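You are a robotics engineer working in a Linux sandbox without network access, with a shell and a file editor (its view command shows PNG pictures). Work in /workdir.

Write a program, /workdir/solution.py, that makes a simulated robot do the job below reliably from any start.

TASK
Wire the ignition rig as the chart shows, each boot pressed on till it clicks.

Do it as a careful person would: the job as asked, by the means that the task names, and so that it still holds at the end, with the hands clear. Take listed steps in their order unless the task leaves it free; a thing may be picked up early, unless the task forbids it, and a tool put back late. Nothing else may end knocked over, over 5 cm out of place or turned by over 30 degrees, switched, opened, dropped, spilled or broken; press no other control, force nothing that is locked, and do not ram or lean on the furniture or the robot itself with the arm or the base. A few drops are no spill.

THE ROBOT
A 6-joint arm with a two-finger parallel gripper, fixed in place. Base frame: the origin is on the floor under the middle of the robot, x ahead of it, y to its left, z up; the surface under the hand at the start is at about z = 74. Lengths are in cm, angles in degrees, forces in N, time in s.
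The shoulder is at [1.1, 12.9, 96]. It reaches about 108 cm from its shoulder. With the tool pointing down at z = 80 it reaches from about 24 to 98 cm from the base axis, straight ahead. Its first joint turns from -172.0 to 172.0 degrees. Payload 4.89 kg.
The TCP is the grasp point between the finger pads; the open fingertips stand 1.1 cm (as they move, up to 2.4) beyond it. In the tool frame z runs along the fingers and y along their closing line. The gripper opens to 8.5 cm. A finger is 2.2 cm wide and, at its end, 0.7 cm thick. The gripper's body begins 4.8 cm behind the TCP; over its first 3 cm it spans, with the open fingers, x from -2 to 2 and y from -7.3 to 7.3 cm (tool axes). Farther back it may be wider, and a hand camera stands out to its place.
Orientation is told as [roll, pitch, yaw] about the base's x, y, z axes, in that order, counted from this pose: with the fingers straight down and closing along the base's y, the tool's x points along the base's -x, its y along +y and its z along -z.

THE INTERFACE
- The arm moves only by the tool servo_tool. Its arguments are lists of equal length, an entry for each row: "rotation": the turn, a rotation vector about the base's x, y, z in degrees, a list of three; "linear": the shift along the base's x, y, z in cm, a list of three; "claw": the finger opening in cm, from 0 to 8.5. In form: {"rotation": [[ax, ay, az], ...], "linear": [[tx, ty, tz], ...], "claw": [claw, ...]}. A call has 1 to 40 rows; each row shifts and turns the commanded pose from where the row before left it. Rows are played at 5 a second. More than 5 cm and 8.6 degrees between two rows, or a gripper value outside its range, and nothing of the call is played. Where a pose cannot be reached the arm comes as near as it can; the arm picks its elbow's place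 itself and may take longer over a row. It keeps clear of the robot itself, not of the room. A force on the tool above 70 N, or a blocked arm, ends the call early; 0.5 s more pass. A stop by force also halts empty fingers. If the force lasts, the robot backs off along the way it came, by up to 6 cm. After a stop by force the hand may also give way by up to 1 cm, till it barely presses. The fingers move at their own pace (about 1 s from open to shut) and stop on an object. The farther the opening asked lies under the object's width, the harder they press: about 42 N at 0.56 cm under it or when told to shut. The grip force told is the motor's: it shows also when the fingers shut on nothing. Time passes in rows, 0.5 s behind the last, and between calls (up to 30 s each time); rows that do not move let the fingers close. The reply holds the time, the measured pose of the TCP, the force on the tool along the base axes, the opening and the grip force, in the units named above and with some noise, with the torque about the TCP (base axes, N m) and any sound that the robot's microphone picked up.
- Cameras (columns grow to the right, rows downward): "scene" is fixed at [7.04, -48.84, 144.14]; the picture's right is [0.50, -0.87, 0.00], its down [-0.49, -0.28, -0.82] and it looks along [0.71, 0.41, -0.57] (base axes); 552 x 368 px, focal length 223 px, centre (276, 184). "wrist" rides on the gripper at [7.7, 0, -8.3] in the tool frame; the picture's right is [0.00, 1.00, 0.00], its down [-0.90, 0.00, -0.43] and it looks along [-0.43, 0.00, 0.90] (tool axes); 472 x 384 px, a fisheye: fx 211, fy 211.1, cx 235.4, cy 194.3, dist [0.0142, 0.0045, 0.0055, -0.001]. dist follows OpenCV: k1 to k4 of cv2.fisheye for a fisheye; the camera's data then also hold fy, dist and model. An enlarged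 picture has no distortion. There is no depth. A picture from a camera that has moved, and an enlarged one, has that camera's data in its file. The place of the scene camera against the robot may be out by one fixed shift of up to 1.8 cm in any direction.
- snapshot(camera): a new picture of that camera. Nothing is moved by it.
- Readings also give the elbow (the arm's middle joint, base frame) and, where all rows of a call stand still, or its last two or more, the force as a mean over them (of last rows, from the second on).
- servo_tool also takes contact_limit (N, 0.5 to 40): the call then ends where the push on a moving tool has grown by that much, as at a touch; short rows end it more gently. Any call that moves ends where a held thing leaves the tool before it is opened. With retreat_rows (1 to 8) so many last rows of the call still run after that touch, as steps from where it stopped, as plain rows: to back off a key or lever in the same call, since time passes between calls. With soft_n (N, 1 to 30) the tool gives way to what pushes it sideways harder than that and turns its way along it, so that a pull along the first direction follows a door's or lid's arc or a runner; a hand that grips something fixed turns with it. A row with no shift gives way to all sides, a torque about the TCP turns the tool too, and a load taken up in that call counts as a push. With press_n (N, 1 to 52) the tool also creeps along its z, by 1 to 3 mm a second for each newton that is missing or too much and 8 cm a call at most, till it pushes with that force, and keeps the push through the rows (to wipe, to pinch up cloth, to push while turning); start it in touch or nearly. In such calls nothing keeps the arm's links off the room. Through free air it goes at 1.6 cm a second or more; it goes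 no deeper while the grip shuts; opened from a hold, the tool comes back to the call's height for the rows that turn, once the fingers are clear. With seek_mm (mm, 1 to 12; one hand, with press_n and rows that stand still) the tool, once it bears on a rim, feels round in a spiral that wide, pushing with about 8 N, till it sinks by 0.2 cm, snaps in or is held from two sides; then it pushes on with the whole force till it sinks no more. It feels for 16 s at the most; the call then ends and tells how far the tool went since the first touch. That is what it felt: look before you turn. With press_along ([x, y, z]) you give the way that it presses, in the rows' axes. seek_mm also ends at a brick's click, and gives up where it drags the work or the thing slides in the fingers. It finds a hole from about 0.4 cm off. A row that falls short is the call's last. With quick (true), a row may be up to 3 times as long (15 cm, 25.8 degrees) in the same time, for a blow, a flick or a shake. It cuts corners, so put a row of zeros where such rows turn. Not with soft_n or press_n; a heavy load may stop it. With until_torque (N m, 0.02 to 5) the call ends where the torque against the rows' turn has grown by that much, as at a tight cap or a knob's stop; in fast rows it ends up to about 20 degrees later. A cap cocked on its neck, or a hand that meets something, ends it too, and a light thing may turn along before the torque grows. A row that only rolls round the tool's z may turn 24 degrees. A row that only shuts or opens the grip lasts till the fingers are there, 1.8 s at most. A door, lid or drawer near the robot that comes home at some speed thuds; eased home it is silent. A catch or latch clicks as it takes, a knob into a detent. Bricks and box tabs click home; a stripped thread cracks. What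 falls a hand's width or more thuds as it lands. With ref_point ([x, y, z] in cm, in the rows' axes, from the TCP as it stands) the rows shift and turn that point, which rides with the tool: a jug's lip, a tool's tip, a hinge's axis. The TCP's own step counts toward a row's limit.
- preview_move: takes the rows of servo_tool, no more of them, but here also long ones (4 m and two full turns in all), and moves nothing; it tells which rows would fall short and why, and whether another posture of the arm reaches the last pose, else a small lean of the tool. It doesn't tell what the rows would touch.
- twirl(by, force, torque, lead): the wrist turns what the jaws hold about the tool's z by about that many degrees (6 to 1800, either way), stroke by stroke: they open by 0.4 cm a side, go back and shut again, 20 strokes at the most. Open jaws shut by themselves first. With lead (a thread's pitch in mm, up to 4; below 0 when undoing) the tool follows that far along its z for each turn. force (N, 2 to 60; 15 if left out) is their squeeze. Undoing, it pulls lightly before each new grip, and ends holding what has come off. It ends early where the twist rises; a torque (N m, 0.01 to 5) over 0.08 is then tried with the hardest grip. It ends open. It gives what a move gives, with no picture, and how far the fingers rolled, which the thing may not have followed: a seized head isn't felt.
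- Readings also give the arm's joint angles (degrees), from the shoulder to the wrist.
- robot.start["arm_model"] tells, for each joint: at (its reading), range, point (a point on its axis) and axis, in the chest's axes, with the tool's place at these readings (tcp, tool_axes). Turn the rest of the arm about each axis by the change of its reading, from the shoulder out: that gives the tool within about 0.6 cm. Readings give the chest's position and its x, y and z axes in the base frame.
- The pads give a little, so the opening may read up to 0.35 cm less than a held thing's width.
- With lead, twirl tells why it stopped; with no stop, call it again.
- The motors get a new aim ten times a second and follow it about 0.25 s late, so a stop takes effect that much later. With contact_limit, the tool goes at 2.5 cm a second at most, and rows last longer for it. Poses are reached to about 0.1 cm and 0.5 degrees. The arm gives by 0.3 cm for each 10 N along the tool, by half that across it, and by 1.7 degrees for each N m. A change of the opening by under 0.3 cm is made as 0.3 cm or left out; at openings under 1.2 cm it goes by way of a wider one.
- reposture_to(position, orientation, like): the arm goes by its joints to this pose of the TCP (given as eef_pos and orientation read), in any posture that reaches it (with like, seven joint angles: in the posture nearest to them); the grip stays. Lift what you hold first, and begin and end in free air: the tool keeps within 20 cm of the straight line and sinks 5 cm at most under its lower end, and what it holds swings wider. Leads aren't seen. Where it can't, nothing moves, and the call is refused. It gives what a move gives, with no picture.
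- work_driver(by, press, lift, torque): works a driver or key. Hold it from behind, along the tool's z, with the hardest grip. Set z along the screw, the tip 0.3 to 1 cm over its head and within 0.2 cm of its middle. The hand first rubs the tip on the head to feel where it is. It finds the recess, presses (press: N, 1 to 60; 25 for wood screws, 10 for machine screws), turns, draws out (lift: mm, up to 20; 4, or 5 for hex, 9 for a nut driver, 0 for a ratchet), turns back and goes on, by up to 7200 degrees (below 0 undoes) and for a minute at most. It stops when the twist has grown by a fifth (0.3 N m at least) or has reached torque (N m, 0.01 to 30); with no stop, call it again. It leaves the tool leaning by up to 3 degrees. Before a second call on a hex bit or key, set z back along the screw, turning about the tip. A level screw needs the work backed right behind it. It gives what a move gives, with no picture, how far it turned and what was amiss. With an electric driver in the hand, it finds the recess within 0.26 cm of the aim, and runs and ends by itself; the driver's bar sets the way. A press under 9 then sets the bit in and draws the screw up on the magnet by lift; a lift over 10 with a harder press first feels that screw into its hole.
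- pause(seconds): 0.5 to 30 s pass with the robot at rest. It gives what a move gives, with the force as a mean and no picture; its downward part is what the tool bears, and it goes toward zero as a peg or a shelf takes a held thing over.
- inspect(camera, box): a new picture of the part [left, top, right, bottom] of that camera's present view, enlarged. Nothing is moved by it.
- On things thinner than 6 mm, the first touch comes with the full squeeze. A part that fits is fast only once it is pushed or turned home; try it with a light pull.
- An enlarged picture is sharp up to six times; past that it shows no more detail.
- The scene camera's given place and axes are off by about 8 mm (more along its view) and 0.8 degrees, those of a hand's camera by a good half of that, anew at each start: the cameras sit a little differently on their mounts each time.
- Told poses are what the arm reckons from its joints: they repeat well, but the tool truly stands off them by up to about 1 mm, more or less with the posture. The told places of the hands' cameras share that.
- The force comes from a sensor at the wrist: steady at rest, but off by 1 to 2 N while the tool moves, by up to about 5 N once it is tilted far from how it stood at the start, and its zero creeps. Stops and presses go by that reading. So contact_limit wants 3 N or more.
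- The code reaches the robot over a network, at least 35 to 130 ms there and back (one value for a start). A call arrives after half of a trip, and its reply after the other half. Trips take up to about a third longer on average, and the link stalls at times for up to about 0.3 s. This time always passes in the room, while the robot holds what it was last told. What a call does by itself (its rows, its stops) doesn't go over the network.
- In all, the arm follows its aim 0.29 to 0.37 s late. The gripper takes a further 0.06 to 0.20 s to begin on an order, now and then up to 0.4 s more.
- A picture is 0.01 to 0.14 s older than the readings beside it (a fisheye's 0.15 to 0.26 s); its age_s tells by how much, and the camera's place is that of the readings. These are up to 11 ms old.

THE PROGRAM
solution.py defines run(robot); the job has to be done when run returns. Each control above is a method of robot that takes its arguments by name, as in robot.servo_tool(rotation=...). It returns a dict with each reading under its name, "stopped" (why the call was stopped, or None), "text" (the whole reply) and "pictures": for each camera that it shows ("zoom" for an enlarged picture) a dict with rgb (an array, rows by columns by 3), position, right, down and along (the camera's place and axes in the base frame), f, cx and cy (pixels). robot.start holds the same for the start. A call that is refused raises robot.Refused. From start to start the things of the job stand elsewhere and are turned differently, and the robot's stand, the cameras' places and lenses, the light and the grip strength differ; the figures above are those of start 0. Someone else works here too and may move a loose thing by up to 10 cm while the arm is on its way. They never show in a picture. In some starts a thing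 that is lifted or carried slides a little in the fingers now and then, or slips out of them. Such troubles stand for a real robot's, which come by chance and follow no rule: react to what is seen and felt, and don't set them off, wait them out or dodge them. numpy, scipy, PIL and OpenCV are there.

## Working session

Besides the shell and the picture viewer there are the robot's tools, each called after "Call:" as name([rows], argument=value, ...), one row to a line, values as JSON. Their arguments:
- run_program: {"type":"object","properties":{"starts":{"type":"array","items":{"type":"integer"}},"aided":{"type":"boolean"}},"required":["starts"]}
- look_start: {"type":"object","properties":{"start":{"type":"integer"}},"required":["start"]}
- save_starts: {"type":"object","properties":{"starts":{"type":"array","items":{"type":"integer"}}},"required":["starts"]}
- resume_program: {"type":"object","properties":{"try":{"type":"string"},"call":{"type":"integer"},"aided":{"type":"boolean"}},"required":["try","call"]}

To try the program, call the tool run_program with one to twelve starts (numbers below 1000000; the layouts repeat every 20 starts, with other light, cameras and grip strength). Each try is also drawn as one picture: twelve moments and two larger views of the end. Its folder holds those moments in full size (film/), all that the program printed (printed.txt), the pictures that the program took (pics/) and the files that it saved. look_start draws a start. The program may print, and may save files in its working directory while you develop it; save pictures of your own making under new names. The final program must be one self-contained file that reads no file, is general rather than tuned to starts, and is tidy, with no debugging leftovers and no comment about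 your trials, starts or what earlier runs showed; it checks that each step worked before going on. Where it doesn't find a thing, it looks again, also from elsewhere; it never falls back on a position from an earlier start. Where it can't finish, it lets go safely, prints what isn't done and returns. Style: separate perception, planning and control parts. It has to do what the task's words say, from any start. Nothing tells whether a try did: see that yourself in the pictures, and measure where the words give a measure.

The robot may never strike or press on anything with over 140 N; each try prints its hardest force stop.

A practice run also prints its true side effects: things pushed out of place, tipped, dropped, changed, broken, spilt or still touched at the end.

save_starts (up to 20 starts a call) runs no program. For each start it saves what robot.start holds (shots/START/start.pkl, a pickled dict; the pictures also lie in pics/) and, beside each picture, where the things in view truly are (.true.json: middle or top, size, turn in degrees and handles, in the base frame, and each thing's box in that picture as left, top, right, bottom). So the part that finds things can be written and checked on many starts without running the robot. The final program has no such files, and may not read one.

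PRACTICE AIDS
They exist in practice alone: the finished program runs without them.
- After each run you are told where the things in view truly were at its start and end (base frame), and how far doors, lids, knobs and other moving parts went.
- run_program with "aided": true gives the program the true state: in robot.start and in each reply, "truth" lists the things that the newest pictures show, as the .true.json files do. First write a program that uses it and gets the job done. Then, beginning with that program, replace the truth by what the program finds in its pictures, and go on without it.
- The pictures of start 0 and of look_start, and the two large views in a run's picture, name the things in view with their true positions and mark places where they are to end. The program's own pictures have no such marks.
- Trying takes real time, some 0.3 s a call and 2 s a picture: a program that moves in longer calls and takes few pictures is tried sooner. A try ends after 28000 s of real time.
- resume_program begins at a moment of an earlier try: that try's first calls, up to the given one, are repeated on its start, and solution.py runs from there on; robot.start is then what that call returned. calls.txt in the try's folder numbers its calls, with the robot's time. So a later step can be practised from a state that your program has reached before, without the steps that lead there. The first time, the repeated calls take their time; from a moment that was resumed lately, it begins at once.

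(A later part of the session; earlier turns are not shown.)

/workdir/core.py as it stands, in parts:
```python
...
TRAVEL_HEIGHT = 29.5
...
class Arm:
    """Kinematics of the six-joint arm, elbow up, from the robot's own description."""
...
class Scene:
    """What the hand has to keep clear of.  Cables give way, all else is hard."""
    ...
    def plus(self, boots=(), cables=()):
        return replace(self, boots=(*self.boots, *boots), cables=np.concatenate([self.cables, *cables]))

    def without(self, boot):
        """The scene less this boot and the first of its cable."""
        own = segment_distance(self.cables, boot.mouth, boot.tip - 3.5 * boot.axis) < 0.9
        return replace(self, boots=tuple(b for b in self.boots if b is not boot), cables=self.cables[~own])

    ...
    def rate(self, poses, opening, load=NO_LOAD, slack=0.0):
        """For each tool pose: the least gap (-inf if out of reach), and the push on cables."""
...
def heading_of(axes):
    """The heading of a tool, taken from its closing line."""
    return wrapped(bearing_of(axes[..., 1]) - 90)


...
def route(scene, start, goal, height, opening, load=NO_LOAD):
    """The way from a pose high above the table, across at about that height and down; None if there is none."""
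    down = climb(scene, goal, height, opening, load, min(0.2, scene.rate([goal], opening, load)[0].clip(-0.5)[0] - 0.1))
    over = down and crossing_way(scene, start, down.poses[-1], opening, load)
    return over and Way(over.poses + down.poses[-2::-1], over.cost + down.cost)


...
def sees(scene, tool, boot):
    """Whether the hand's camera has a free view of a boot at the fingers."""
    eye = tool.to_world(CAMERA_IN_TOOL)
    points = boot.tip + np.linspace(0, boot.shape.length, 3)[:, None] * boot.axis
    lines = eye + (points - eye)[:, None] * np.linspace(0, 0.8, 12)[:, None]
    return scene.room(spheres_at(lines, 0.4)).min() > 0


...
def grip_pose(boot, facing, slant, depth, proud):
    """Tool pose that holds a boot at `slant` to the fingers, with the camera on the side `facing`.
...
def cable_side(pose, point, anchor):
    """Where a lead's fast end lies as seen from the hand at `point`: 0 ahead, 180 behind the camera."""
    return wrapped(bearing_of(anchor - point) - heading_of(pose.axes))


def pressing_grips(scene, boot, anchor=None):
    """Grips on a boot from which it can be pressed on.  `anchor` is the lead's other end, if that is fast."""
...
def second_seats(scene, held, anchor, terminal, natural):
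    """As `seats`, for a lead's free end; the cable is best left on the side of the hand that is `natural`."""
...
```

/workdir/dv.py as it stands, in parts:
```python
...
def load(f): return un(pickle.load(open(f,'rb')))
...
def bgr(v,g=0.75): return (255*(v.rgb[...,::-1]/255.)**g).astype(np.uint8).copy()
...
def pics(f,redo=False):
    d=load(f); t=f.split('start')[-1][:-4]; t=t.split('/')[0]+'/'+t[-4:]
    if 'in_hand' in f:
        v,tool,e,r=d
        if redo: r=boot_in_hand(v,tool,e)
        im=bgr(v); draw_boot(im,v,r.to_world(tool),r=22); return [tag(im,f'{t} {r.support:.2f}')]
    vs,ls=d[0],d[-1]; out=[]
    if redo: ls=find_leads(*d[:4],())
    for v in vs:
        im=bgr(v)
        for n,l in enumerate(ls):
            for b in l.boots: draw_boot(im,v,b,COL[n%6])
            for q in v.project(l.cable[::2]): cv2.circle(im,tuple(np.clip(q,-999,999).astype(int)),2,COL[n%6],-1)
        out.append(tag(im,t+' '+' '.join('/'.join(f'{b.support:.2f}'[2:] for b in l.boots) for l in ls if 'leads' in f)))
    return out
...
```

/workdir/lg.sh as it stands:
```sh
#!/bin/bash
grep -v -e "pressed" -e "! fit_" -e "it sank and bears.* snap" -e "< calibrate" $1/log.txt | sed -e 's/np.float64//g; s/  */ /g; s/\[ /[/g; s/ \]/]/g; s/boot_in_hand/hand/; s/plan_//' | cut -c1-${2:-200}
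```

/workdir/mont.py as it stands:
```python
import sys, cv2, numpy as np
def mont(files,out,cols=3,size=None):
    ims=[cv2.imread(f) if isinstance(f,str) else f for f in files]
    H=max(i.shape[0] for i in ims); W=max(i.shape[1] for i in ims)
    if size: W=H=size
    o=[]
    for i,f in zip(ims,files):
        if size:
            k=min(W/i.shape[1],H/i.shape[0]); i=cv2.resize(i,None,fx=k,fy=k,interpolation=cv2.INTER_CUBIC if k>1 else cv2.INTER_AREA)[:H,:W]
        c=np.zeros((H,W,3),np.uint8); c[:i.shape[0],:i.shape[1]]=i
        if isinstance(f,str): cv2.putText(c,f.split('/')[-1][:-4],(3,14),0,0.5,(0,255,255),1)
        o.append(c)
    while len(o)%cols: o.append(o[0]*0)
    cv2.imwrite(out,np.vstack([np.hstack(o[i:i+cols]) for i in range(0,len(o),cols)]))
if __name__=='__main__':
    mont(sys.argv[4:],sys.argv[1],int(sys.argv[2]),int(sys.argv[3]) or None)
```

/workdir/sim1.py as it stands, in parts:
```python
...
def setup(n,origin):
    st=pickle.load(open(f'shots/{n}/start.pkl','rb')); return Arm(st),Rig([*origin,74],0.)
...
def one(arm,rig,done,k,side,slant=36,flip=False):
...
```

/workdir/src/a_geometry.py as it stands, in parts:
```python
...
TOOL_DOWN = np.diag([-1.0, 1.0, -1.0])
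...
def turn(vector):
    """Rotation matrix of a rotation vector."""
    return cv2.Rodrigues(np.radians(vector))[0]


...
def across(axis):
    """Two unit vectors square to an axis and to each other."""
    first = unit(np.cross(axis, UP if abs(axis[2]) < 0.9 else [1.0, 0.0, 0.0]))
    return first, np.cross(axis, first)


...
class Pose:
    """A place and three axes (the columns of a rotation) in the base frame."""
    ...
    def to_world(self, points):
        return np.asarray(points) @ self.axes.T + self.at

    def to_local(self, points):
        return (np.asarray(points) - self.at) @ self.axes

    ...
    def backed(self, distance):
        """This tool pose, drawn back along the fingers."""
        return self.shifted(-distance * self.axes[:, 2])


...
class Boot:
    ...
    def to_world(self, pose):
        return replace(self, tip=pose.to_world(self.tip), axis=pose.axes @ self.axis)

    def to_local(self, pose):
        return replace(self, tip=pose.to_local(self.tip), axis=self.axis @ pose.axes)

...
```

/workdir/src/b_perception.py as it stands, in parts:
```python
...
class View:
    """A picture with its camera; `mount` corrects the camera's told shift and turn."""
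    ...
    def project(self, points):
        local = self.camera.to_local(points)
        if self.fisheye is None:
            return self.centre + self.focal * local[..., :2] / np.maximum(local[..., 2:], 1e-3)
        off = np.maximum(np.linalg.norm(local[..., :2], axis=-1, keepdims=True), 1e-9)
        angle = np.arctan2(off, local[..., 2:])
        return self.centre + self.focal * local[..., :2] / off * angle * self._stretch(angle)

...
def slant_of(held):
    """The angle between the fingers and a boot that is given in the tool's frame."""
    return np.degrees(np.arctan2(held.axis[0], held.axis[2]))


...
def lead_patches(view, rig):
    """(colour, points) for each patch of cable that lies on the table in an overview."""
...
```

```bash
cd /workdir && ./lg.sh runs/021_start4 170 | head -150
```

```text
[29] < wiring_order [plug 1, plug 2, coil, plug 3, plug 4]
[29] > fit_first_end plug 1
[44] < find_leads [{<rl [61.03 -36.63 74.75] [-0.19 0.98 -0.02] s0.90> <rs [56.62 -36.93 74.84] [-0.16 0.99 -0.04] s0.86> L29}]
[44] > take grip 1.6 op3.2 sl36 P([61.3 -37.9 76.5] h-79) <rl [-0.66 0. 2.09] [0.59 0. 0.81] s0.90>
[55] < hand <rl [-0.52 0. 2.06] [0.6 0. 0.8] s0.55>
[58] < first_end way 2.2 top 33 to P([82.8 -2.1 88.5] h-60)
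[62] < hand <rl [-0.47 0. 1.91] [0.61 0. 0.79] s0.59>
[67] < press True
[69] > fit_second_end plug 1
[80] < find_free_end {<rl [83.68 -3.55 83.2] [-0. -0. -1.] s1.00> <rs [80.17 -5.63 80.16] [0.18 -0.01 -0.98] s0.84> L29}
[80] > take grip 1.0 op3.4 sl30 P([79. -5.1 81.4] h-30) <rs [-0.24 -0. 1.8] [0.5 -0. 0.87] s0.84>
[91] < hand <rs [-0.23 0. 1.87] [0.5 0. 0.87] s0.72>
[91] < second_end way 0.7 top 13 to P([73.2 -16.9 87.5] h45)
[94] < hand <rs [-0.29 0. 1.89] [0.51 0. 0.86] s0.51>
[99] reply servo_tool stopped in row 5: it sank and bears again, or is held from two sides; the commanded pose is now the measured o None [-0.4, 1.7, -1.5]
[100] reply servo_tool None snap [-10.3, 4.5, 32.2]
[103] < press True
[119] inspect seated 2 ['2:29/22']
[119] > fit_first_end plug 2
[134] < find_leads [{<rs [90.33 8.83 74.96] [-0.53 -0.85 -0.01] s0.92> L32}, {<rl [78.41 9.24 74.82] [-0.47 -0.88 -0.01] s0.88> <rs [74.28 10.86 74.9] [-0.46 -0.89 -0.03]
[134] > take grip 1.0 op3.2 sl36 P([79. 10.4 76.4] h62) <rl [-0.52 0. 1.99] [0.59 -0. 0.81] s0.88>
[145] < hand <rl [-0.48 0. 1.84] [0.59 0. 0.81] s0.61>
[148] < first_end way 4.4 top 33 to P([83.7 -12.6 88.4] h90)
[152] < hand <rl [-0.44 0. 2.01] [0.61 0. 0.79] s0.56>
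[158] < press True
[160] > fit_second_end plug 2
[171] < find_free_end {<rl [83.68 -11.15 83.2] [-0. -0. -1.] s1.00> <rs [80.49 -12.54 80.88] [0.13 0.12 -0.98] s0.89> L30}
[171] > take grip 2.1 op2.7 sl37 P([79.7 -11.6 82.3] h-61) <rs [-0.18 0. 1.88] [0.6 0. 0.8] s0.89>
[181] < hand <rs [-0.01 0. 1.86] [0.6 0. 0.8] s0.66>
[181] < second_end way 1.3 top 13 to P([68.2 -15.8 87.4] h-15)
[184] < hand <rs [-0.09 0. 1.92] [0.6 0. 0.8] s0.74>
[189] < press True
[205] inspect seated 4 ['2:29/21', '2:30/22']
[205] > fit_first_end coil
[220] < find_leads [{<bs [59.86 3.8 74.87] [0.2 -0.98 -0.04] s0.89> <bs [64.18 4.65 74.91] [0.2 -0.98 -0.03] s0.89> L31}]
[220] > take grip 0.8 op3.4 sl36 P([63.9 6. 76.5] h101) <bs [-0.46 0. 2.07] [0.59 -0. 0.81] s0.89>
[229] < hand <bs [-0.37 0. 1.97] [0.61 0. 0.79] s0.66>
[232] < first_end way 3.0 top 33 to P([69.9 -5.5 89.9] h45)
[236] < hand <bs [-0.27 0. 2.02] [0.63 0. 0.77] s0.59>
[241] < press True
[243] > fit_second_end coil
[254] < find_free_end {<bs [70.98 -4.45 85.13] [-0. -0. -1.] s1.00> <bs [68.2 -1.02 81.59] [0.19 -0.12 -0.97] s0.92> L31}
[254] > take grip 0.4 op3.4 sl37 P([66.8 -0.2 82.7] h-29) <bs [-0.18 -0. 1.88] [0.6 -0. 0.8] s0.92>
[263] < hand <bs [-0.04 0. 1.84] [0.59 0. 0.8] s0.76>
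[263] < second_end way 1.1 top 17 to P([71.7 -19.6 88.6] h90)
[266] < hand <bs [-0.15 0. 1.88] [0.59 0. 0.81] s0.63>
[271] < press True
[287] inspect seated 6 ['2:29/21', '2:30/22', '2:31/24']
[287] > fit_first_end plug 3
[302] < find_leads [{<rs [90.34 8.86 74.97] [-0.52 -0.85 -0.05] s0.90> <rl [94.31 6.92 74.87] [-0.53 -0.85 -0.05] s0.86> L29}]
[302] > lay_elsewhere Scene dict
[302] > take grip 0.3 op3.4 sl87 P([90.1 8.5 76.8] h59) <rs [-0.4 -0. 1.79] [1. -0. 0.05] s0.90>
[325] < find_leads [{<rl [84.39 30.63 74.82] [0.77 -0.64 -0.] s0.93> <rs [78.46 25.2 74.94] [0.52 -0.85 -0.01] s0.89> L30}]
[325] > take grip 1.0 op3.2 sl36 P([83.4 31.5 76.4] h140) <rl [-0.52 0. 1.99] [0.59 -0. 0.81] s0.93>
[333] < hand <rl [-0.49 0. 1.98] [0.58 0. 0.81] s0.48>
[335] < first_end way 4.4 top 33 to P([83.3 -20.2 88.5] h75)
[339] < hand <rl [-0.37 0. 2.04] [0.59 0. 0.81] s0.61>
[343] < press True
[345] > fit_second_end plug 3
[356] < find_free_end {<rl [83.68 -18.75 83.2] [-0. -0. -1.] s1.00> <rs [79.96 -17.75 80.01] [0.2 0.01 -0.98] s0.79> L30}
[356] > recover
[369] inspect seated 7 ['2:29/21', '2:30/22', '2:31/24', '1:30/23']
[369] > fit_second_end plug 3
[378] < find_free_end {<rl [83.68 -18.75 83.2] [-0. -0. -1.] s1.00> <rs [79.98 -17.77 80.06] [0.2 0.01 -0.98] s0.70> L30}
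[378] > recover
[391] inspect seated 7 ['2:28/21', '2:30/22', '2:31/24', '1:30/23']
[391] > fit_second_end plug 3
[400] < find_free_end {<rl [83.68 -18.75 83.2] [-0. -0. -1.] s1.00> <rs [80.03 -17.86 80.02] [0.23 -0.03 -0.97] s0.69> L30}
[400] > recover
[413] inspect seated 7 ['2:29/21', '2:30/22', '2:31/24', '1:29/23']
[413] > fit_second_end plug 3
[422] < find_free_end {<rl [83.68 -18.75 83.2] [-0. -0. -1.] s1.00> <rs [79.94 -17.8 80.14] [0.21 0.01 -0.98] s0.77> L30}
[422] > recover
[435] inspect seated 7 ['2:29/21', '2:30/22', '2:31/24', '1:30/23']
[435] > fit_second_end plug 3
[444] < find_free_end {<rl [83.68 -18.75 83.2] [-0. -0. -1.] s1.00> <rs [79.95 -17.73 80.01] [0.2 0.01 -0.98] s0.74> L30}
[444] > recover
[457] inspect seated 7 ['2:29/21', '2:30/22', '2:31/24', '1:29/22']
[457] > fit_second_end plug 3
[466] < find_free_end {<rl [83.68 -18.75 83.2] [-0. -0. -1.] s1.00> <rs [79.95 -17.74 80.01] [0.2 0.02 -0.98] s0.81> L30}
[466] > recover
[479] inspect seated 7 ['2:28/21', '2:30/22', '2:31/24', '1:30/23']
[479] > fit_second_end plug 3
[488] < find_free_end {<rl [83.68 -18.75 83.2] [-0. -0. -1.] s1.00> <rs [79.99 -17.8 80.04] [0.22 -0.01 -0.98] s0.69> L30}
[488] > recover
[501] inspect seated 7 ['2:29/21', '2:30/22', '2:31/24', '1:30/23']
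[501] > fit_first_end plug 4
[525] < find_leads [{<rs [79.82 -18.79 80.41] [0.11 -0.56 -0.82] s0.63> <rs [81.6 -1.89 89.97] [-0.16 0.98 0.08] s0.50> L32}, {<rl [69.13 -15.15 84.91] [-0.33 -0.2 -0.92]
[525] > lay_elsewhere Scene dict
[525] > take grip 0.7 op3.4 sl112 P([81.5 -0.9 91.7] h-80) <rs [-0.37 0. 1.96] [0.92 0. -0.38] s0.50>
[534] ! take the boot is not in the fingers
[534] ! lay_elsewhere the boot is not in the fingers
[534] > recover
[551] inspect seated 7 ['2:28/21', '2:30/22', '2:31/24', '1:30/23']
[551] > fit_first_end plug 4
[560] < find_leads [{<rs [84.03 -9.43 78.75] [-0.02 -0.13 -0.99] s0.54> L32}]
[560] > lay_elsewhere Scene dict
[560] ! lay_elsewhere a lead cannot be got at
[560] > recover
[573] inspect seated 7 ['2:29/21', '2:30/22', '2:31/24', '1:30/23']
[573] > fit_first_end plug 4
[582] < find_leads [{<rs [84.15 -9.24 78.23] [-0.06 -0.17 -0.98] s0.59> L32}, {<rl [81.89 -2.95 89.76] [-0.45 0.37 0.81] s0.50> L32}]
[582] > lay_elsewhere Scene dict
[582] > take grip 2.5 op3.2 sl144 P([81.7 -2.8 91.9] h-39) <rl [-0.23 0. 2.14] [0.58 -0. -0.81] s0.50>
[587] ! take the boot has moved
[587] ! lay_elsewhere the boot has moved
[587] > recover
[602] inspect seated 7 ['2:29/22', '2:30/22', '2:31/24', '1:30/23']
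[602] > fit_first_end plug 4
[611] < find_leads [{<rs [84.07 -9.28 78.33] [-0.01 -0.14 -0.99] s0.60> L32}]
[611] > lay_elsewhere Scene dict
[611] ! lay_elsewhere a lead cannot be got at
[611] > recover
[624] inspect seated 7 ['2:28/20', '2:30/22', '2:31/24', '1:30/23']
[624] > fit_first_end plug 4
[633] < find_leads [{<rs [84.02 -9.31 78.46] [0.04 -0.14 -0.99] s0.55> L32}]
[633] > lay_elsewhere Scene dict
[633] ! lay_elsewhere a lead cannot be got at
[633] > recover
[646] inspect seated 7 ['2:29/21', '2:30/22', '2:31/24', '1:29/23']
[646] > fit_first_end plug 4
[655] < find_leads [{<rs [84.06 -9.31 78.19] [0.01 -0.09 -1.] s0.57> L32}]
[655] > lay_elsewhere Scene dict
[655] ! lay_elsewhere a lead cannot be got at
[655] > recover
[668] inspect seated 7 ['2:29/21', '2:30/22', '2:31/24', '1:30/23']
[668] > fit_first_end plug 4
[677] < find_leads [{<rs [84.04 -9.29 78.37] [0.01 -0.14 -0.99] s0.57> L32}, {<rs [83.33 -3.06 89.51] [0.2 0.95 -0.25] s0.53> L32}]
[677] > lay_elsewhere Scene dict
[677] > take grip 0.8 op3.4 sl58 P([83.4 -3.2 91.1] h-103) <rs [-0.34 -0. 1.6] [0.85 -0. 0.53] s0.53>
[682] ! take the boot has moved
[682] ! lay_elsewhere the boot has moved
[682] > recover
[697] inspect seated 7 ['2:29/22', '2:30/22', '2:31/24', '1:30/23']
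```

```bash
cd /workdir && cat > sim2.py <<'EOF'
from dv import *
from sim1 import setup
import time
d=load('runs/021_start4/find_free_end_0356.pkl'); rig=d[3]; leads=d[-1]
arm,_=setup(4,(71.7,-18.45))
lead=leads[-1]; anchor,boot=lead.boots
scene=Scene(arm,rig,tuple(b for l in leads[:-1] for b in l.boots),np.concatenate([l.cable for l in leads[:-1]])).plus([anchor])
term=rig.terminals['rear right tower']
start=Pose(rig.frame.to_world([-5,0,34]),TOOL_DOWN)
wl=scene.plus([boot],[lead.cable])
print(boot.to_local(rig.frame))
sc=wl.without(boot)
_,top=across(boot.axis); top=top if top[2]>=0 else -top
for roll in range(0,360,15):
    row=[]
    for slant in (20,30,37,44,50,60):
        p=grip_pose(boot,turn(boot.axis*roll)@top,slant,0.85,0.4)
        g,pu=sc.rate([p],1.88); g2=min(sc.rate([p.backed(b)],2.68)[0][0] for b in (0,2.5,5))
        row.append(f'{g[0]:4.1f}/{g2:4.1f}/{pu[0]:4.1f}{"s" if sees(sc,p,boot) else "-"}')
    print(f'h{heading_of(p.axes):4.0f} side{cable_side(p,boot.tip,anchor.tip):4.0f}',*row)
gs=list(pressing_grips(wl,boot,anchor.tip)); print(len(gs))
for g in gs[:10]:
    print(round(g.cost,1),round(heading_of(g.pose.axes)),round(slant_of(g.held)),second_seats(scene,g.held,anchor.tip,term,cable_side(g.pose,boot.tip,anchor.tip))[1].min(), bool(route(wl,start,g.pose.backed(5),TRAVEL_HEIGHT,g.opening)))
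EOF
python3 sim2.py; python3 dv.py 3 520 runs/021_start4/find_free_end_0356.pkl
```

```text
Boot(shape=BootShape(name='short', neck=0.39, radius=0.94, shoulder=0.9, groove=1.8, length=3.18), colour='red', tip=array([8. , 0.7, 7.6]), axis=array([ 0.2,  0. , -1. ]), support=0.7920853561825223)
h-180 side 166  0.0/ 0.3/23.6- -0.7/-0.3/ 8.7- -0.9/-inf/ 3.2- -inf/-inf/ 0.0- -inf/-inf/ 0.0- -inf/-inf/ 0.0-
h 165 side-179 -inf/-inf/ 0.0- -inf/-inf/ 0.0- -inf/-inf/ 0.0- -inf/-inf/ 0.0- -inf/-inf/ 0.0- -inf/-inf/ 0.0-
h 150 side-164 -inf/-inf/ 0.0- -inf/-inf/ 0.0- -inf/-inf/ 0.0- -inf/-inf/ 0.0- -inf/-inf/ 0.0- -inf/-inf/ 0.0-
h 136 side-149 -0.4/-0.7/ 6.9s -0.9/-1.2/ 5.2s -inf/-inf/ 0.0s -inf/-inf/ 0.0s -inf/-inf/ 0.0s -inf/-inf/ 0.0s
h 120 side-134 -1.1/-1.0/ 3.3s -1.8/-1.5/ 1.5s -1.5/-1.3/ 1.9- -1.8/-1.5/ 1.7- -1.5/-inf/ 1.1- -inf/-inf/ 0.0-
h 105 side-119 -1.0/-1.3/ 3.9s -0.9/-1.2/ 1.8s -0.9/-1.1/ 1.0s -0.6/-0.8/ 0.4s -0.4/-0.5/ 0.1s -0.7/-inf/ 0.0-
h  90 side-104 -0.4/-0.7/ 1.8s -0.1/-0.2/ 0.2s  0.2/ 0.0/ 0.0s  0.4/-0.0/ 0.0s  0.4/ 0.0/ 0.0s -0.7/-0.7/ 0.0-
h  75 side -88  0.3/ 0.1/ 2.2s  0.0/-0.2/ 0.0s -0.3/-0.6/ 0.0s -0.4/-0.7/ 0.0s -0.4/-0.8/ 0.0s -0.7/-1.0/ 0.0-
h  59 side -73 -0.2/-0.3/ 4.3s -0.5/-0.7/ 3.4s -0.5/-0.7/ 1.0s -0.5/-0.7/ 0.1s -0.4/-0.8/ 0.0s -0.8/-1.0/ 0.0-
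h  44 side -58 -0.5/-0.8/ 4.6s -0.4/-0.8/ 3.6s -0.8/-0.8/ 2.7s -1.2/-1.3/ 0.9s -1.2/-1.3/ 0.1s -1.5/-1.7/ 0.0s
h  29 side -43 -0.4/-0.5/ 2.4- -0.9/-1.1/ 5.8- -1.3/-1.4/ 7.9- -1.6/-1.6/ 6.3- -1.6/-1.6/ 3.7- -1.3/-1.5/ 0.8-
h  15 side -28  0.1/-0.1/ 7.3- -0.3/-0.7/11.1- -1.0/-1.2/ 8.1- -1.7/-1.7/ 6.5- -1.9/-1.9/ 4.7- -1.6/-1.6/ 1.9-
h   0 side -14  0.3/ 0.3/14.4- -0.7/-0.7/23.5- -1.0/-1.0/12.5- -1.1/-1.3/ 7.3- -1.4/-1.4/ 7.9- -2.1/-2.1/ 5.9-
h -15 side   1  0.3/ 0.3/25.1- -0.4/-0.4/14.0- -1.3/-1.3/17.2- -2.1/-2.1/17.8- -2.0/-2.0/14.1- -2.1/-2.1/ 8.5-
h -30 side  16  0.4/ 0.1/19.4- -0.6/-0.4/22.1- -0.9/-0.8/20.4- -0.9/-1.1/11.2- -1.1/-1.2/ 5.7- -1.8/-1.8/ 3.5-
h -44 side  31 -0.0/-0.2/20.1s -0.7/-0.9/19.4s -1.3/-1.4/10.6s -1.6/-1.7/ 3.6s -1.8/-1.8/ 1.7s -2.0/-2.1/ 1.5s
h -60 side  46 -0.2/-0.2/21.3s -1.3/-2.2/16.2s -2.7/-3.3/18.5s -3.5/-3.5/19.4s -3.4/-4.1/19.1s -3.5/-3.7/19.2-
h -75 side  61 -0.7/-0.8/28.3s -0.6/-1.0/16.4s -0.6/-1.0/11.2s -0.6/-1.0/ 8.4s -0.5/-0.8/ 6.1s -0.6/-0.6/ 2.7-
h -90 side  76 -0.2/-0.4/15.2s  0.0/-0.4/18.0s  0.2/-0.1/15.9s  0.0/ 0.0/ 9.6s -0.6/-0.6/ 5.2- -1.7/-1.7/ 4.2-
h-105 side  92  0.1/-0.1/11.5s -0.4/-0.4/21.5s -1.7/-1.7/15.1s -2.7/-2.7/22.2s -3.0/-3.0/28.3- -2.8/-2.8/36.7-
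h-121 side 107 -0.6/-0.9/ 6.6- -0.4/-0.6/16.3- -0.2/-0.3/26.6- -0.0/-0.0/16.0- -0.0/-0.0/21.3- -0.9/-0.9/20.5-
h-136 side 122 -1.3/-1.6/ 3.5s -1.1/-1.3/ 7.5s -1.2/-1.5/10.4s -1.1/-1.2/ 9.6s -0.8/-0.9/ 7.1s -1.4/-1.4/ 5.9s
h-151 side 137 -0.7/-0.6/ 6.6s -1.4/-1.1/ 3.4s -1.5/-1.1/ 3.3s -1.4/-1.2/ 5.9s -1.6/-inf/ 6.2s -inf/-inf/ 0.0s
h-165 side 152 -0.5/-0.5/13.9s -1.2/-1.5/ 8.7s -1.2/-1.3/ 3.7s -1.1/-inf/ 3.1s -inf/-inf/ 0.0s -inf/-inf/ 0.0s
0
```

View /workdir/v/a.png

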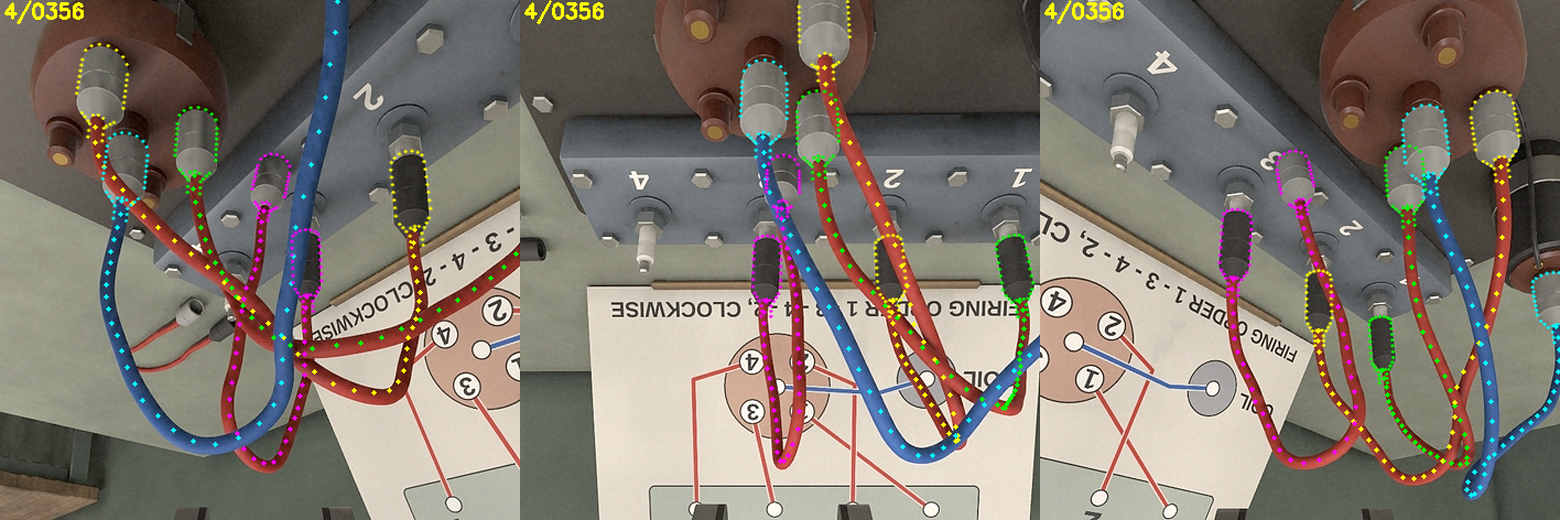

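```bash
cd /workdir && cat > sim3.py <<'EOF'
from sim1 import *
origin=eval(sys.argv[1]); arm,rig=setup(4,origin)
for spec in sys.argv[2:]:
    for flip in (False,True):
        for side in (1,-1):
            print('flip' if flip else '    ',end=' '); one(arm,rig,spec[:-1],spec[-1],side,flip=flip)
EOF
(timeout 560 python3 sim3.py "(71.7,-18.45)" 12b3 12b34 12 12b > s3a.txt &  timeout 560 python3 sim3.py "(57,-4)" 12b3 12b34 12 12b > s3b.txt; wait); cat s3a.txt; echo; cat s3b.txt
```

```text
     12b  3 side+1: first h  75 cost  4.1 | grip h  75 sl30 op2.7 cost  3.2 push 0.3 | carry cost  1.2 push 0.2 top 13 h 105  t 1 1
     12b  3 side-1: first h  75 cost  5.0 | grip h-105 sl37 op3.4 cost  1.4 push 0.0 | carry cost  2.3 push 0.2 top 23 h 105  t 1 1
flip 12b  3 side+1: first h-165 cost 13.8 | grip h  90 sl37 op3.2 cost  2.0 push 0.0 | carry cost  1.8 push 0.0 top 14 h  90  t 2 1
flip 12b 3 -1 no grip
     12b3 4 side+1: first h  60 cost  2.2 | grip h  60 sl37 op3.4 cost  1.1 push 0.0 | carry cost  0.8 push 0.0 top 13 h  15  t 2 1
     12b3 4 side-1: first h  15 cost  3.9 | grip h  61 sl37 op3.4 cost  1.2 push 0.0 | carry cost  1.2 push 0.0 top 13 h  15  t 4 1
flip 12b3 4 side+1: first h  90 cost  4.7 | grip h   0 sl37 op3.2 cost  1.8 push 0.0 | carry cost  2.3 push 0.0 top 14 h  75  t 6 2
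flip 12b3 4 side-1: first h  15 cost  2.3 | grip h  61 sl37 op3.2 cost  1.7 push 0.0 | carry cost  1.5 push 0.0 top 14 h  75  t 6 1
     1    2 side+1: first h  90 cost  4.0 | grip h -60 sl37 op3.4 cost  1.5 push 0.0 | carry cost  0.7 push 0.0 top 13 h -15  t 1 1
     1    2 side-1: first h  75 cost  5.5 | grip h  75 sl30 op3.4 cost  1.5 push 0.1 | carry cost  1.3 push 0.0 top 16 h -15  t 1 1
flip 1    2 side+1: first h  30 cost  4.8 | grip h -30 sl37 op3.2 cost  2.9 push 0.0 | carry cost  3.7 push 0.0 top 14 h 105  t 5 1
flip 1    2 side-1: first h -90 cost  5.1 | grip h -45 sl37 op3.2 cost  2.1 push 0.0 | carry cost  2.8 push 0.0 top 14 h 105  t 5 1
     12   b side+1: first h  45 cost  2.6 | grip h -45 sl37 op3.4 cost  0.3 push 0.0 | carry cost  1.0 push 0.1 top 17 h  90  t 4 1
     12   b side-1: first h -60 cost  1.1 | grip h  30 sl37 op3.4 cost  0.3 push 0.0 | carry cost  0.6 push 0.1 top 17 h  90  t 3 1
flip 12 b 1 no grip
flip 12 b -1 no grip

     12b  3 side+1: first h 105 cost  2.5 | grip h  90 sl37 op3.4 cost  1.4 push 0.0 | carry cost  0.8 push 0.0 top 13 h 105  t 3 1
     12b  3 side-1: first h  60 cost  4.2 | grip h-135 sl37 op3.4 cost  1.4 push 0.0 | carry cost  2.5 push 0.0 top 23 h 105  t 6 1
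flip 12b  3 side+1: first h-180 cost  4.2 | grip h  90 sl37 op3.2 cost  0.4 push 0.0 | carry cost  1.0 push 0.0 top 14 h 135  t 1 1
flip 12b 3 -1 no grip
     12b3 4 side+1: first h  90 cost  1.7 | grip h  30 sl37 op3.4 cost  0.7 push 0.0 | carry cost  0.5 push 0.0 top 13 h  15  t 7 1
     12b3 4 side-1: first h  15 cost  3.4 | grip h  90 sl37 op3.4 cost  0.8 push 0.0 | carry cost  1.0 push 0.0 top 13 h  15  t 7 2
flip 12b3 4 side+1: first h  90 cost  3.8 | grip h  30 sl37 op3.2 cost  0.6 push 0.0 | carry cost  1.2 push 0.0 top 14 h 135  t 1 2
flip 12b3 4 side-1: first h  15 cost  1.1 | grip h  90 sl37 op3.2 cost  0.6 push 0.0 | carry cost  0.6 push 0.0 top 14 h 135  t 2 1
     1    2 side+1: first h  90 cost  4.1 | grip h -60 sl37 op3.4 cost  1.5 push 0.0 | carry cost  0.7 push 0.0 top 13 h -15  t 2 1
     1    2 side-1: first h  90 cost  4.1 | grip h 120 sl37 op3.4 cost  0.8 push 0.0 | carry cost  1.2 push 0.2 top 16 h   0  t 3 2
flip 1    2 side+1: first h  30 cost  2.5 | grip h -30 sl37 op3.2 cost  0.6 push 0.0 | carry cost  1.3 push 0.1 top 24 h-165  t 1 1
flip 1    2 side-1: first h -90 cost  4.0 | grip h -45 sl37 op3.2 cost  0.7 push 0.0 | carry cost  1.4 push 0.0 top 22 h-165  t 1 1
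     12   b side+1: first h  45 cost  2.6 | grip h -45 sl37 op3.4 cost  0.3 push 0.0 | carry cost  1.0 push 0.1 top 17 h  90  t 4 1
     12   b side-1: first h -60 cost  1.6 | grip h  44 sl37 op3.4 cost  0.6 push 0.0 | carry cost  0.8 push 0.1 top 17 h  90  t 3 1
flip 12 b 1 no grip
flip 12 b -1 no grip
```

```bash
cd /workdir && ls runs/021_start4/pics | grep -v zoom | grep png | tr '\n' ' '; sed -n 500,520p runs/021_start4/calls.txt | cut -c1-100; python3 -c "
import pickle;t=pickle.load(open('runs/021_start4/truth_0525.pkl','rb'))
for x in t: print(str(x)[:200])"
```

```text
000_scene.png 000_wrist.png 004_wrist.png 039_wrist.png 043_wrist.png 148_wrist.png 152_wrist.png 243_wrist.png 246_wrist.png 331_wrist.png 334_wrist.png 556_wrist.png 559_wrist.png 562_wrist.png 565_wrist.png 568_wrist.png 500 1243.6 s pause
501 1243.7 s inspect
502 1248.7 s servo_tool
503 1249.8 s pause
504 1249.9 s snapshot
505 1254.7 s servo_tool
506 1255.8 s pause
507 1255.9 s snapshot
508 1261.3 s servo_tool
509 1262.4 s pause
510 1262.5 s snapshot
511 1267.7 s servo_tool
512 1268.8 s pause
513 1268.9 s snapshot
514 1272.3 s servo_tool
515 1273.4 s pause
516 1273.5 s snapshot
517 1277.4 s servo_tool
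518 1278.5 s pause
519 1278.6 s inspect
520 1282.1 s servo_tool
{'name': 'blue coil lead', 'centre': [72.0, -12.0, 92.5], 'corners': [[71.0, -4.4, 86.7], [71.7, -18.5, 85.3], [71.7, -18.5, 86.0], [71.0, -4.4, 86.7]], 'top_z': 98.0}
{'name': 'short tower boot', 'centre': [71.7, -18.5, 83.8], 'size': [1.8, 1.8, 3.2], 'yaw': -16.0, 'tilt': 0, 'foot_top_z': [82.2, 85.4]}
{'name': 'short tower boot', 'centre': [71.0, -4.5, 85.2], 'size': [1.8, 1.8, 3.2], 'yaw': -135.0, 'tilt': 1, 'foot_top_z': [83.6, 86.8]}
{'name': 'red plug lead', 'centre': [76.6, -12.2, 90.8], 'corners': [[69.3, -16.1, 84.1], [69.3, -16.1, 84.1], [83.7, -11.4, 86.0], [83.2, -11.0, 89.4]], 'top_z': 96.1}
{'name': 'short tower boot', 'centre': [69.4, -16.1, 82.6], 'size': [1.8, 1.8, 3.2], 'yaw': -34.0, 'tilt': 1, 'foot_top_z': [81.0, 84.2]}
{'name': 'long plug boot', 'centre': [83.7, -11.2, 83.3], 'size': [1.6, 1.6, 4.2], 'yaw': -92.0, 'tilt': 3, 'foot_top_z': [81.2, 85.4]}
{'name': 'red plug lead', 'centre': [80.0, -17.8, 90.2], 'corners': [[76.8, -17.0, 94.2], [83.7, -19.0, 86.0], [83.7, -18.9, 85.3], [76.8, -17.0, 94.2]], 'top_z': 96.6}
{'name': 'short tower boot', 'centre': [80.0, -17.8, 80.1], 'size': [1.8, 1.8, 3.2], 'yaw': -104.0, 'tilt': 11, 'foot_top_z': [78.3, 81.8]}
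{'name': 'long plug boot', 'centre': [83.7, -18.8, 83.3], 'size': [1.6, 1.6, 4.2], 'yaw': -106.0, 'tilt': 2, 'foot_top_z': [81.2, 85.4]}
{'name': 'red plug lead', 'centre': [77.5, -9.6, 90.8], 'corners': [[74.1, -16.1, 84.8], [74.2, -16.1, 84.1], [83.6, -3.6, 85.3], [83.5, -3.6, 86.0]], 'top_z': 95.3}
{'name': 'short tower boot', 'centre': [74.1, -16.1, 82.6], 'size': [1.8, 1.8, 3.2], 'yaw': 10.0, 'tilt': 2, 'foot_top_z': [81.0, 84.3]}
{'name': 'long plug boot', 'centre': [83.6, -3.6, 83.3], 'size': [1.6, 1.6, 4.2], 'yaw': -61.0, 'tilt': 3, 'foot_top_z': [81.2, 85.5]}
{'name': 'red plug lead', 'centre': [90.2, -48.3, 74.4], 'corners': [[87.9, -40.8, 74.9], [88.0, -53.5, 74.3], [91.7, -53.7, 74.3], [92.3, -41.7, 74.8]], 'top_z': 75.0}
{'name': 'short tower boot', 'centre': [87.9, -39.3, 74.9], 'size': [1.8, 1.8, 3.2], 'yaw': -84.0, 'tilt': 90, 'foot_top_z': [74.0, 75.8]}
{'name': 'long plug boot', 'centre': [92.3, -39.7, 74.8], 'size': [1.6, 1.6, 4.2], 'yaw': -38.0, 'tilt': 90, 'foot_top_z': [74.0, 75.6]}
```

```bash
cd /workdir && cat > ov.py <<'EOF'
from dv import *
import json
from PIL import Image
def pic(path):
    j=json.load(open(path[:-4]+'.json')); j={k:(np.array(v) if isinstance(v,list) else v) for k,v in j.items()}; j['rgb']=np.array(Image.open(path).convert('RGB')); return j
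if __name__=='__main__':
    run=sys.argv[1]; d=load(sorted(glob.glob(run+'/find_leads*'))[0]); rig=d[3]; mount=pickle.load(open(sorted(glob.glob(run+'/find_leads*'))[0],'rb'))[0][0][2]
    ims=[]
    for n in sys.argv[2:]:
        v=View(pic(f'{run}/pics/{n}_wrist.png'),mount); im=bgr(v); ps=lead_patches(v,rig)
        for c,p in ps:
            for q in v.project(p): cv2.circle(im,tuple(q.astype(int)),0,(0,255,0),-1)
        print(n,[(c,len(p),rig.frame.to_local(p.mean(0))[:2]) for c,p in ps]); ims.append(im)
    mont(ims,'v/a.png',3,520)
EOF
python3 ov.py runs/021_start4 043 334 556 559 562 565
```

```text
043 [('red', 168, array([-11.52, -26.88])), ('red', 211, array([ 18.41, -29.66])), ('blue', 180, array([-11.54,  32.18]))]
334 [('red', 207, array([ 18.3 , -29.65]))]
556 []
559 [('red', 208, array([ 18.32, -29.59]))]
562 []
565 [('red', 190, array([ 18.44, -29.49]))]
```

View /workdir/v/a.png

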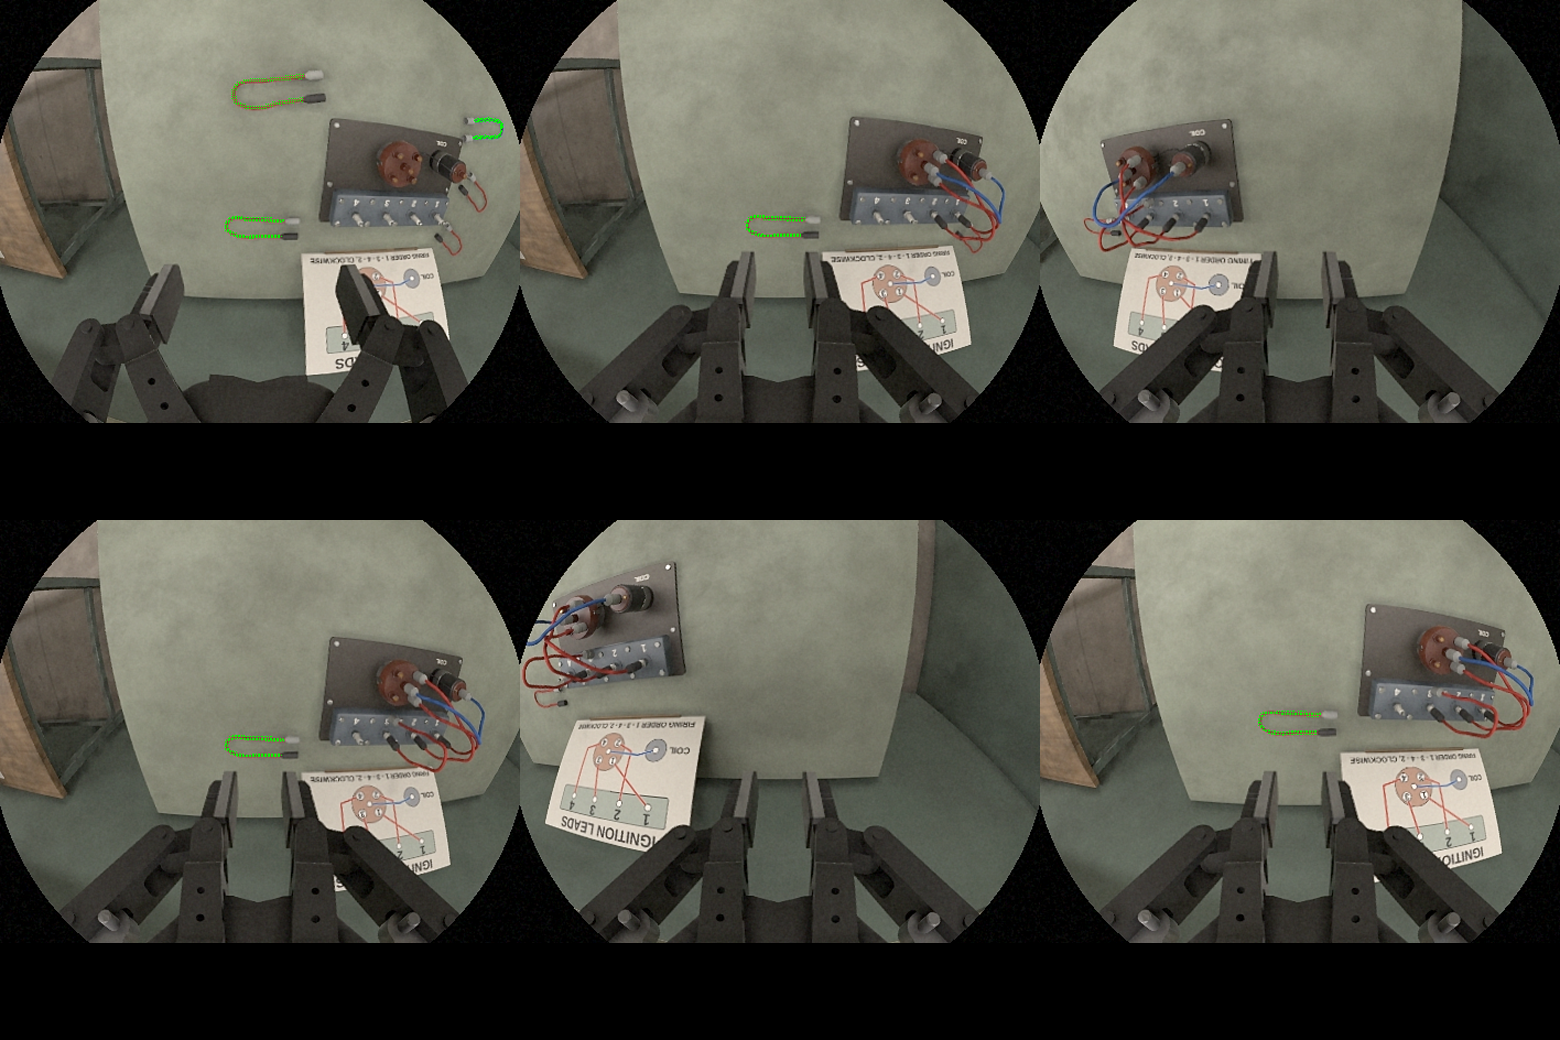

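```bash
cd /workdir && cat > sim4.py <<'EOF'
from sim1 import *
import json,glob
far=[]
for n in range(20):
    st=pickle.load(open(f'shots/{n}/start.pkl','rb')); arm=Arm(st)
    T={}
    for f in glob.glob(f'shots/{n}/pics/*.true.json')+glob.glob(f'shots/{n}/*.true.json'):
        t=json.load(open(f)); t=t['things'] if isinstance(t,dict) and 'things' in t else t
        for x in t: T[(x['name'],tuple(x['centre']))]=x
    L=[(round(np.hypot(*(np.array(x['centre'][:2])-arm.base[:2]))),x['centre'][:2]) for x in T.values() if 'boot' in x['name']]
    print(n,arm.base,len(L),max(L),min(L))
print(arm.upper,arm.fore,arm.hand,arm.offset,arm.link)
EOF
python3 sim4.py
```

```text
0 [ 6.  0. 96.] 9 (88, [90.6, -24.1]) (40, [45.5, 6.9])
1 [ 6.  0. 96.] 10 (78, [78.4, -28.2]) (55, [58.7, 16.9])
2 [ 6.  0. 96.] 10 (81, [83.7, 22.7]) (47, [50.5, 16.2])
3 [ 6. -0. 96.] 10 (76, [68.1, -44.0]) (35, [40.0, -6.6])
4 [ 6. -0. 96.] 10 (95, [92.3, -39.7]) (54, [59.8, 3.8])
5 [ 6. -0. 96.] 10 (71, [77.3, 3.5]) (32, [37.3, 3.8])
6 [ 6.  0. 96.] 9 (90, [94.8, 13.4]) (53, [58.3, 10.1])
7 [ 6.  0. 96.] 10 (79, [84.9, 7.8]) (52, [56.1, 15.0])
8 [ 6. -0. 96.] 10 (84, [85.4, 28.3]) (60, [60.2, 26.4])
9 [ 6.  0. 96.] 8 (89, [85.6, -39.4]) (44, [50.1, -3.3])
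10 [ 6.  0. 96.] 10 (80, [82.2, -22.7]) (41, [44.4, 13.8])
11 [ 6.  0. 96.] 10 (92, [87.2, -42.2]) (51, [56.1, -6.7])
12 [ 6. -0. 96.] 10 (85, [89.6, 13.4]) (51, [54.4, 15.4])
13 [ 6.  0. 96.] 10 (84, [86.8, 23.7]) (46, [46.8, -20.9])
14 [ 6. -0. 96.] 10 (86, [82.6, -39.2]) (44, [49.7, 5.1])
15 [ 6.  0. 96.] 10 (83, [78.4, -40.2]) (52, [55.9, 13.6])
16 [ 6. -0. 96.] 10 (71, [74.6, 16.8]) (33, [38.7, 4.8])
17 [ 6.  0. 96.] 10 (69, [71.9, 19.9]) (32, [35.4, 11.8])
18 [ 6.  0. 96.] 10 (74, [78.5, 12.7]) (37, [37.9, 17.8])
19 [ 6.  0. 96.] 10 (76, [79.1, 20.1]) (40, [42.3, 16.2])
42.49646242268576 39.193867434747126 24.20372915925466 13.399207761962405 10.00648409900491
```

```bash
cd /workdir && cat > ih2.py <<'EOF'
from dv import *
import os
rows=[]
for f in sorted(glob.glob('runs/02*/boot_in_hand*.pkl')+glob.glob('runs/019*/boot_in_hand*.pkl')):
    try: v,tool,e,r=load(f)
    except Exception as x: continue
    tf=f.replace('boot_in_hand','truth'); err=np.nan
    if os.path.exists(tf):
        T=[x for x in pickle.load(open(tf,'rb')) if 'boot' in x['name']]
        if T: err=min(np.linalg.norm(np.array(x['centre'])-r.to_world(tool).middle) for x in T)
    rows.append((r.support,np.linalg.norm(r.tip-e.tip),slant_of(r)-slant_of(e),err,f[5:16]+f[-8:-4],r.shape.name))
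for r in sorted(rows)[:22]: print('%.2f d%.2f sl%4.0f err%.2f %s %s'%r)
print(len(rows), np.nanpercentile([r[3] for r in rows],[50,90,100]), np.percentile([r[1] for r in rows],[50,90,100]))
EOF
python3 ih2.py
```

```text
0.37 d0.18 sl   2 err0.10 021_start5/0339 long
0.41 d0.20 sl   1 err0.05 021_start5/0133 long
0.41 d0.27 sl   0 err0.11 021_start5/0376 long
0.42 d0.20 sl   1 err0.09 021_start5/0416 long
0.44 d0.27 sl  -2 err0.20 021_start5/0457 long
0.44 d0.05 sl   0 err0.08 020_start5/0313 long
0.47 d0.16 sl   0 err0.08 021_start5/0564 long
0.47 d0.27 sl  -0 err0.12 020_start5/0072 long
0.48 d0.10 sl  -0 err0.12 021_start4/0333 long
0.50 d0.14 sl  -0 err0.23 020_start5/0278 short
0.51 d0.16 sl   0 err0.03 021_start5/0171 long
0.51 d0.09 sl   2 err0.14 021_start5/0570 long
0.51 d0.24 sl   1 err0.17 020_start5/0309 long
0.51 d0.08 sl   0 err0.13 021_start4/0094 short
0.51 d0.11 sl   1 err0.07 020_start4/0076 short
0.52 d0.06 sl   1 err0.20 020_start5/0281 short
0.53 d0.12 sl  -2 err0.14 021_start5/0087 short
0.54 d0.10 sl   0 err0.17 020_start5/0140 long
0.54 d0.11 sl   0 err0.10 021_start5/0497 short
0.54 d0.08 sl   1 err0.23 021_start5/0090 short
0.54 d0.19 sl  -1 err0.12 020_start5/0202 short
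0.55 d0.15 sl   1 err0.12 021_start4/0055 long
68 [0.13 0.23 0.26] [0.11 0.24 0.51]
```

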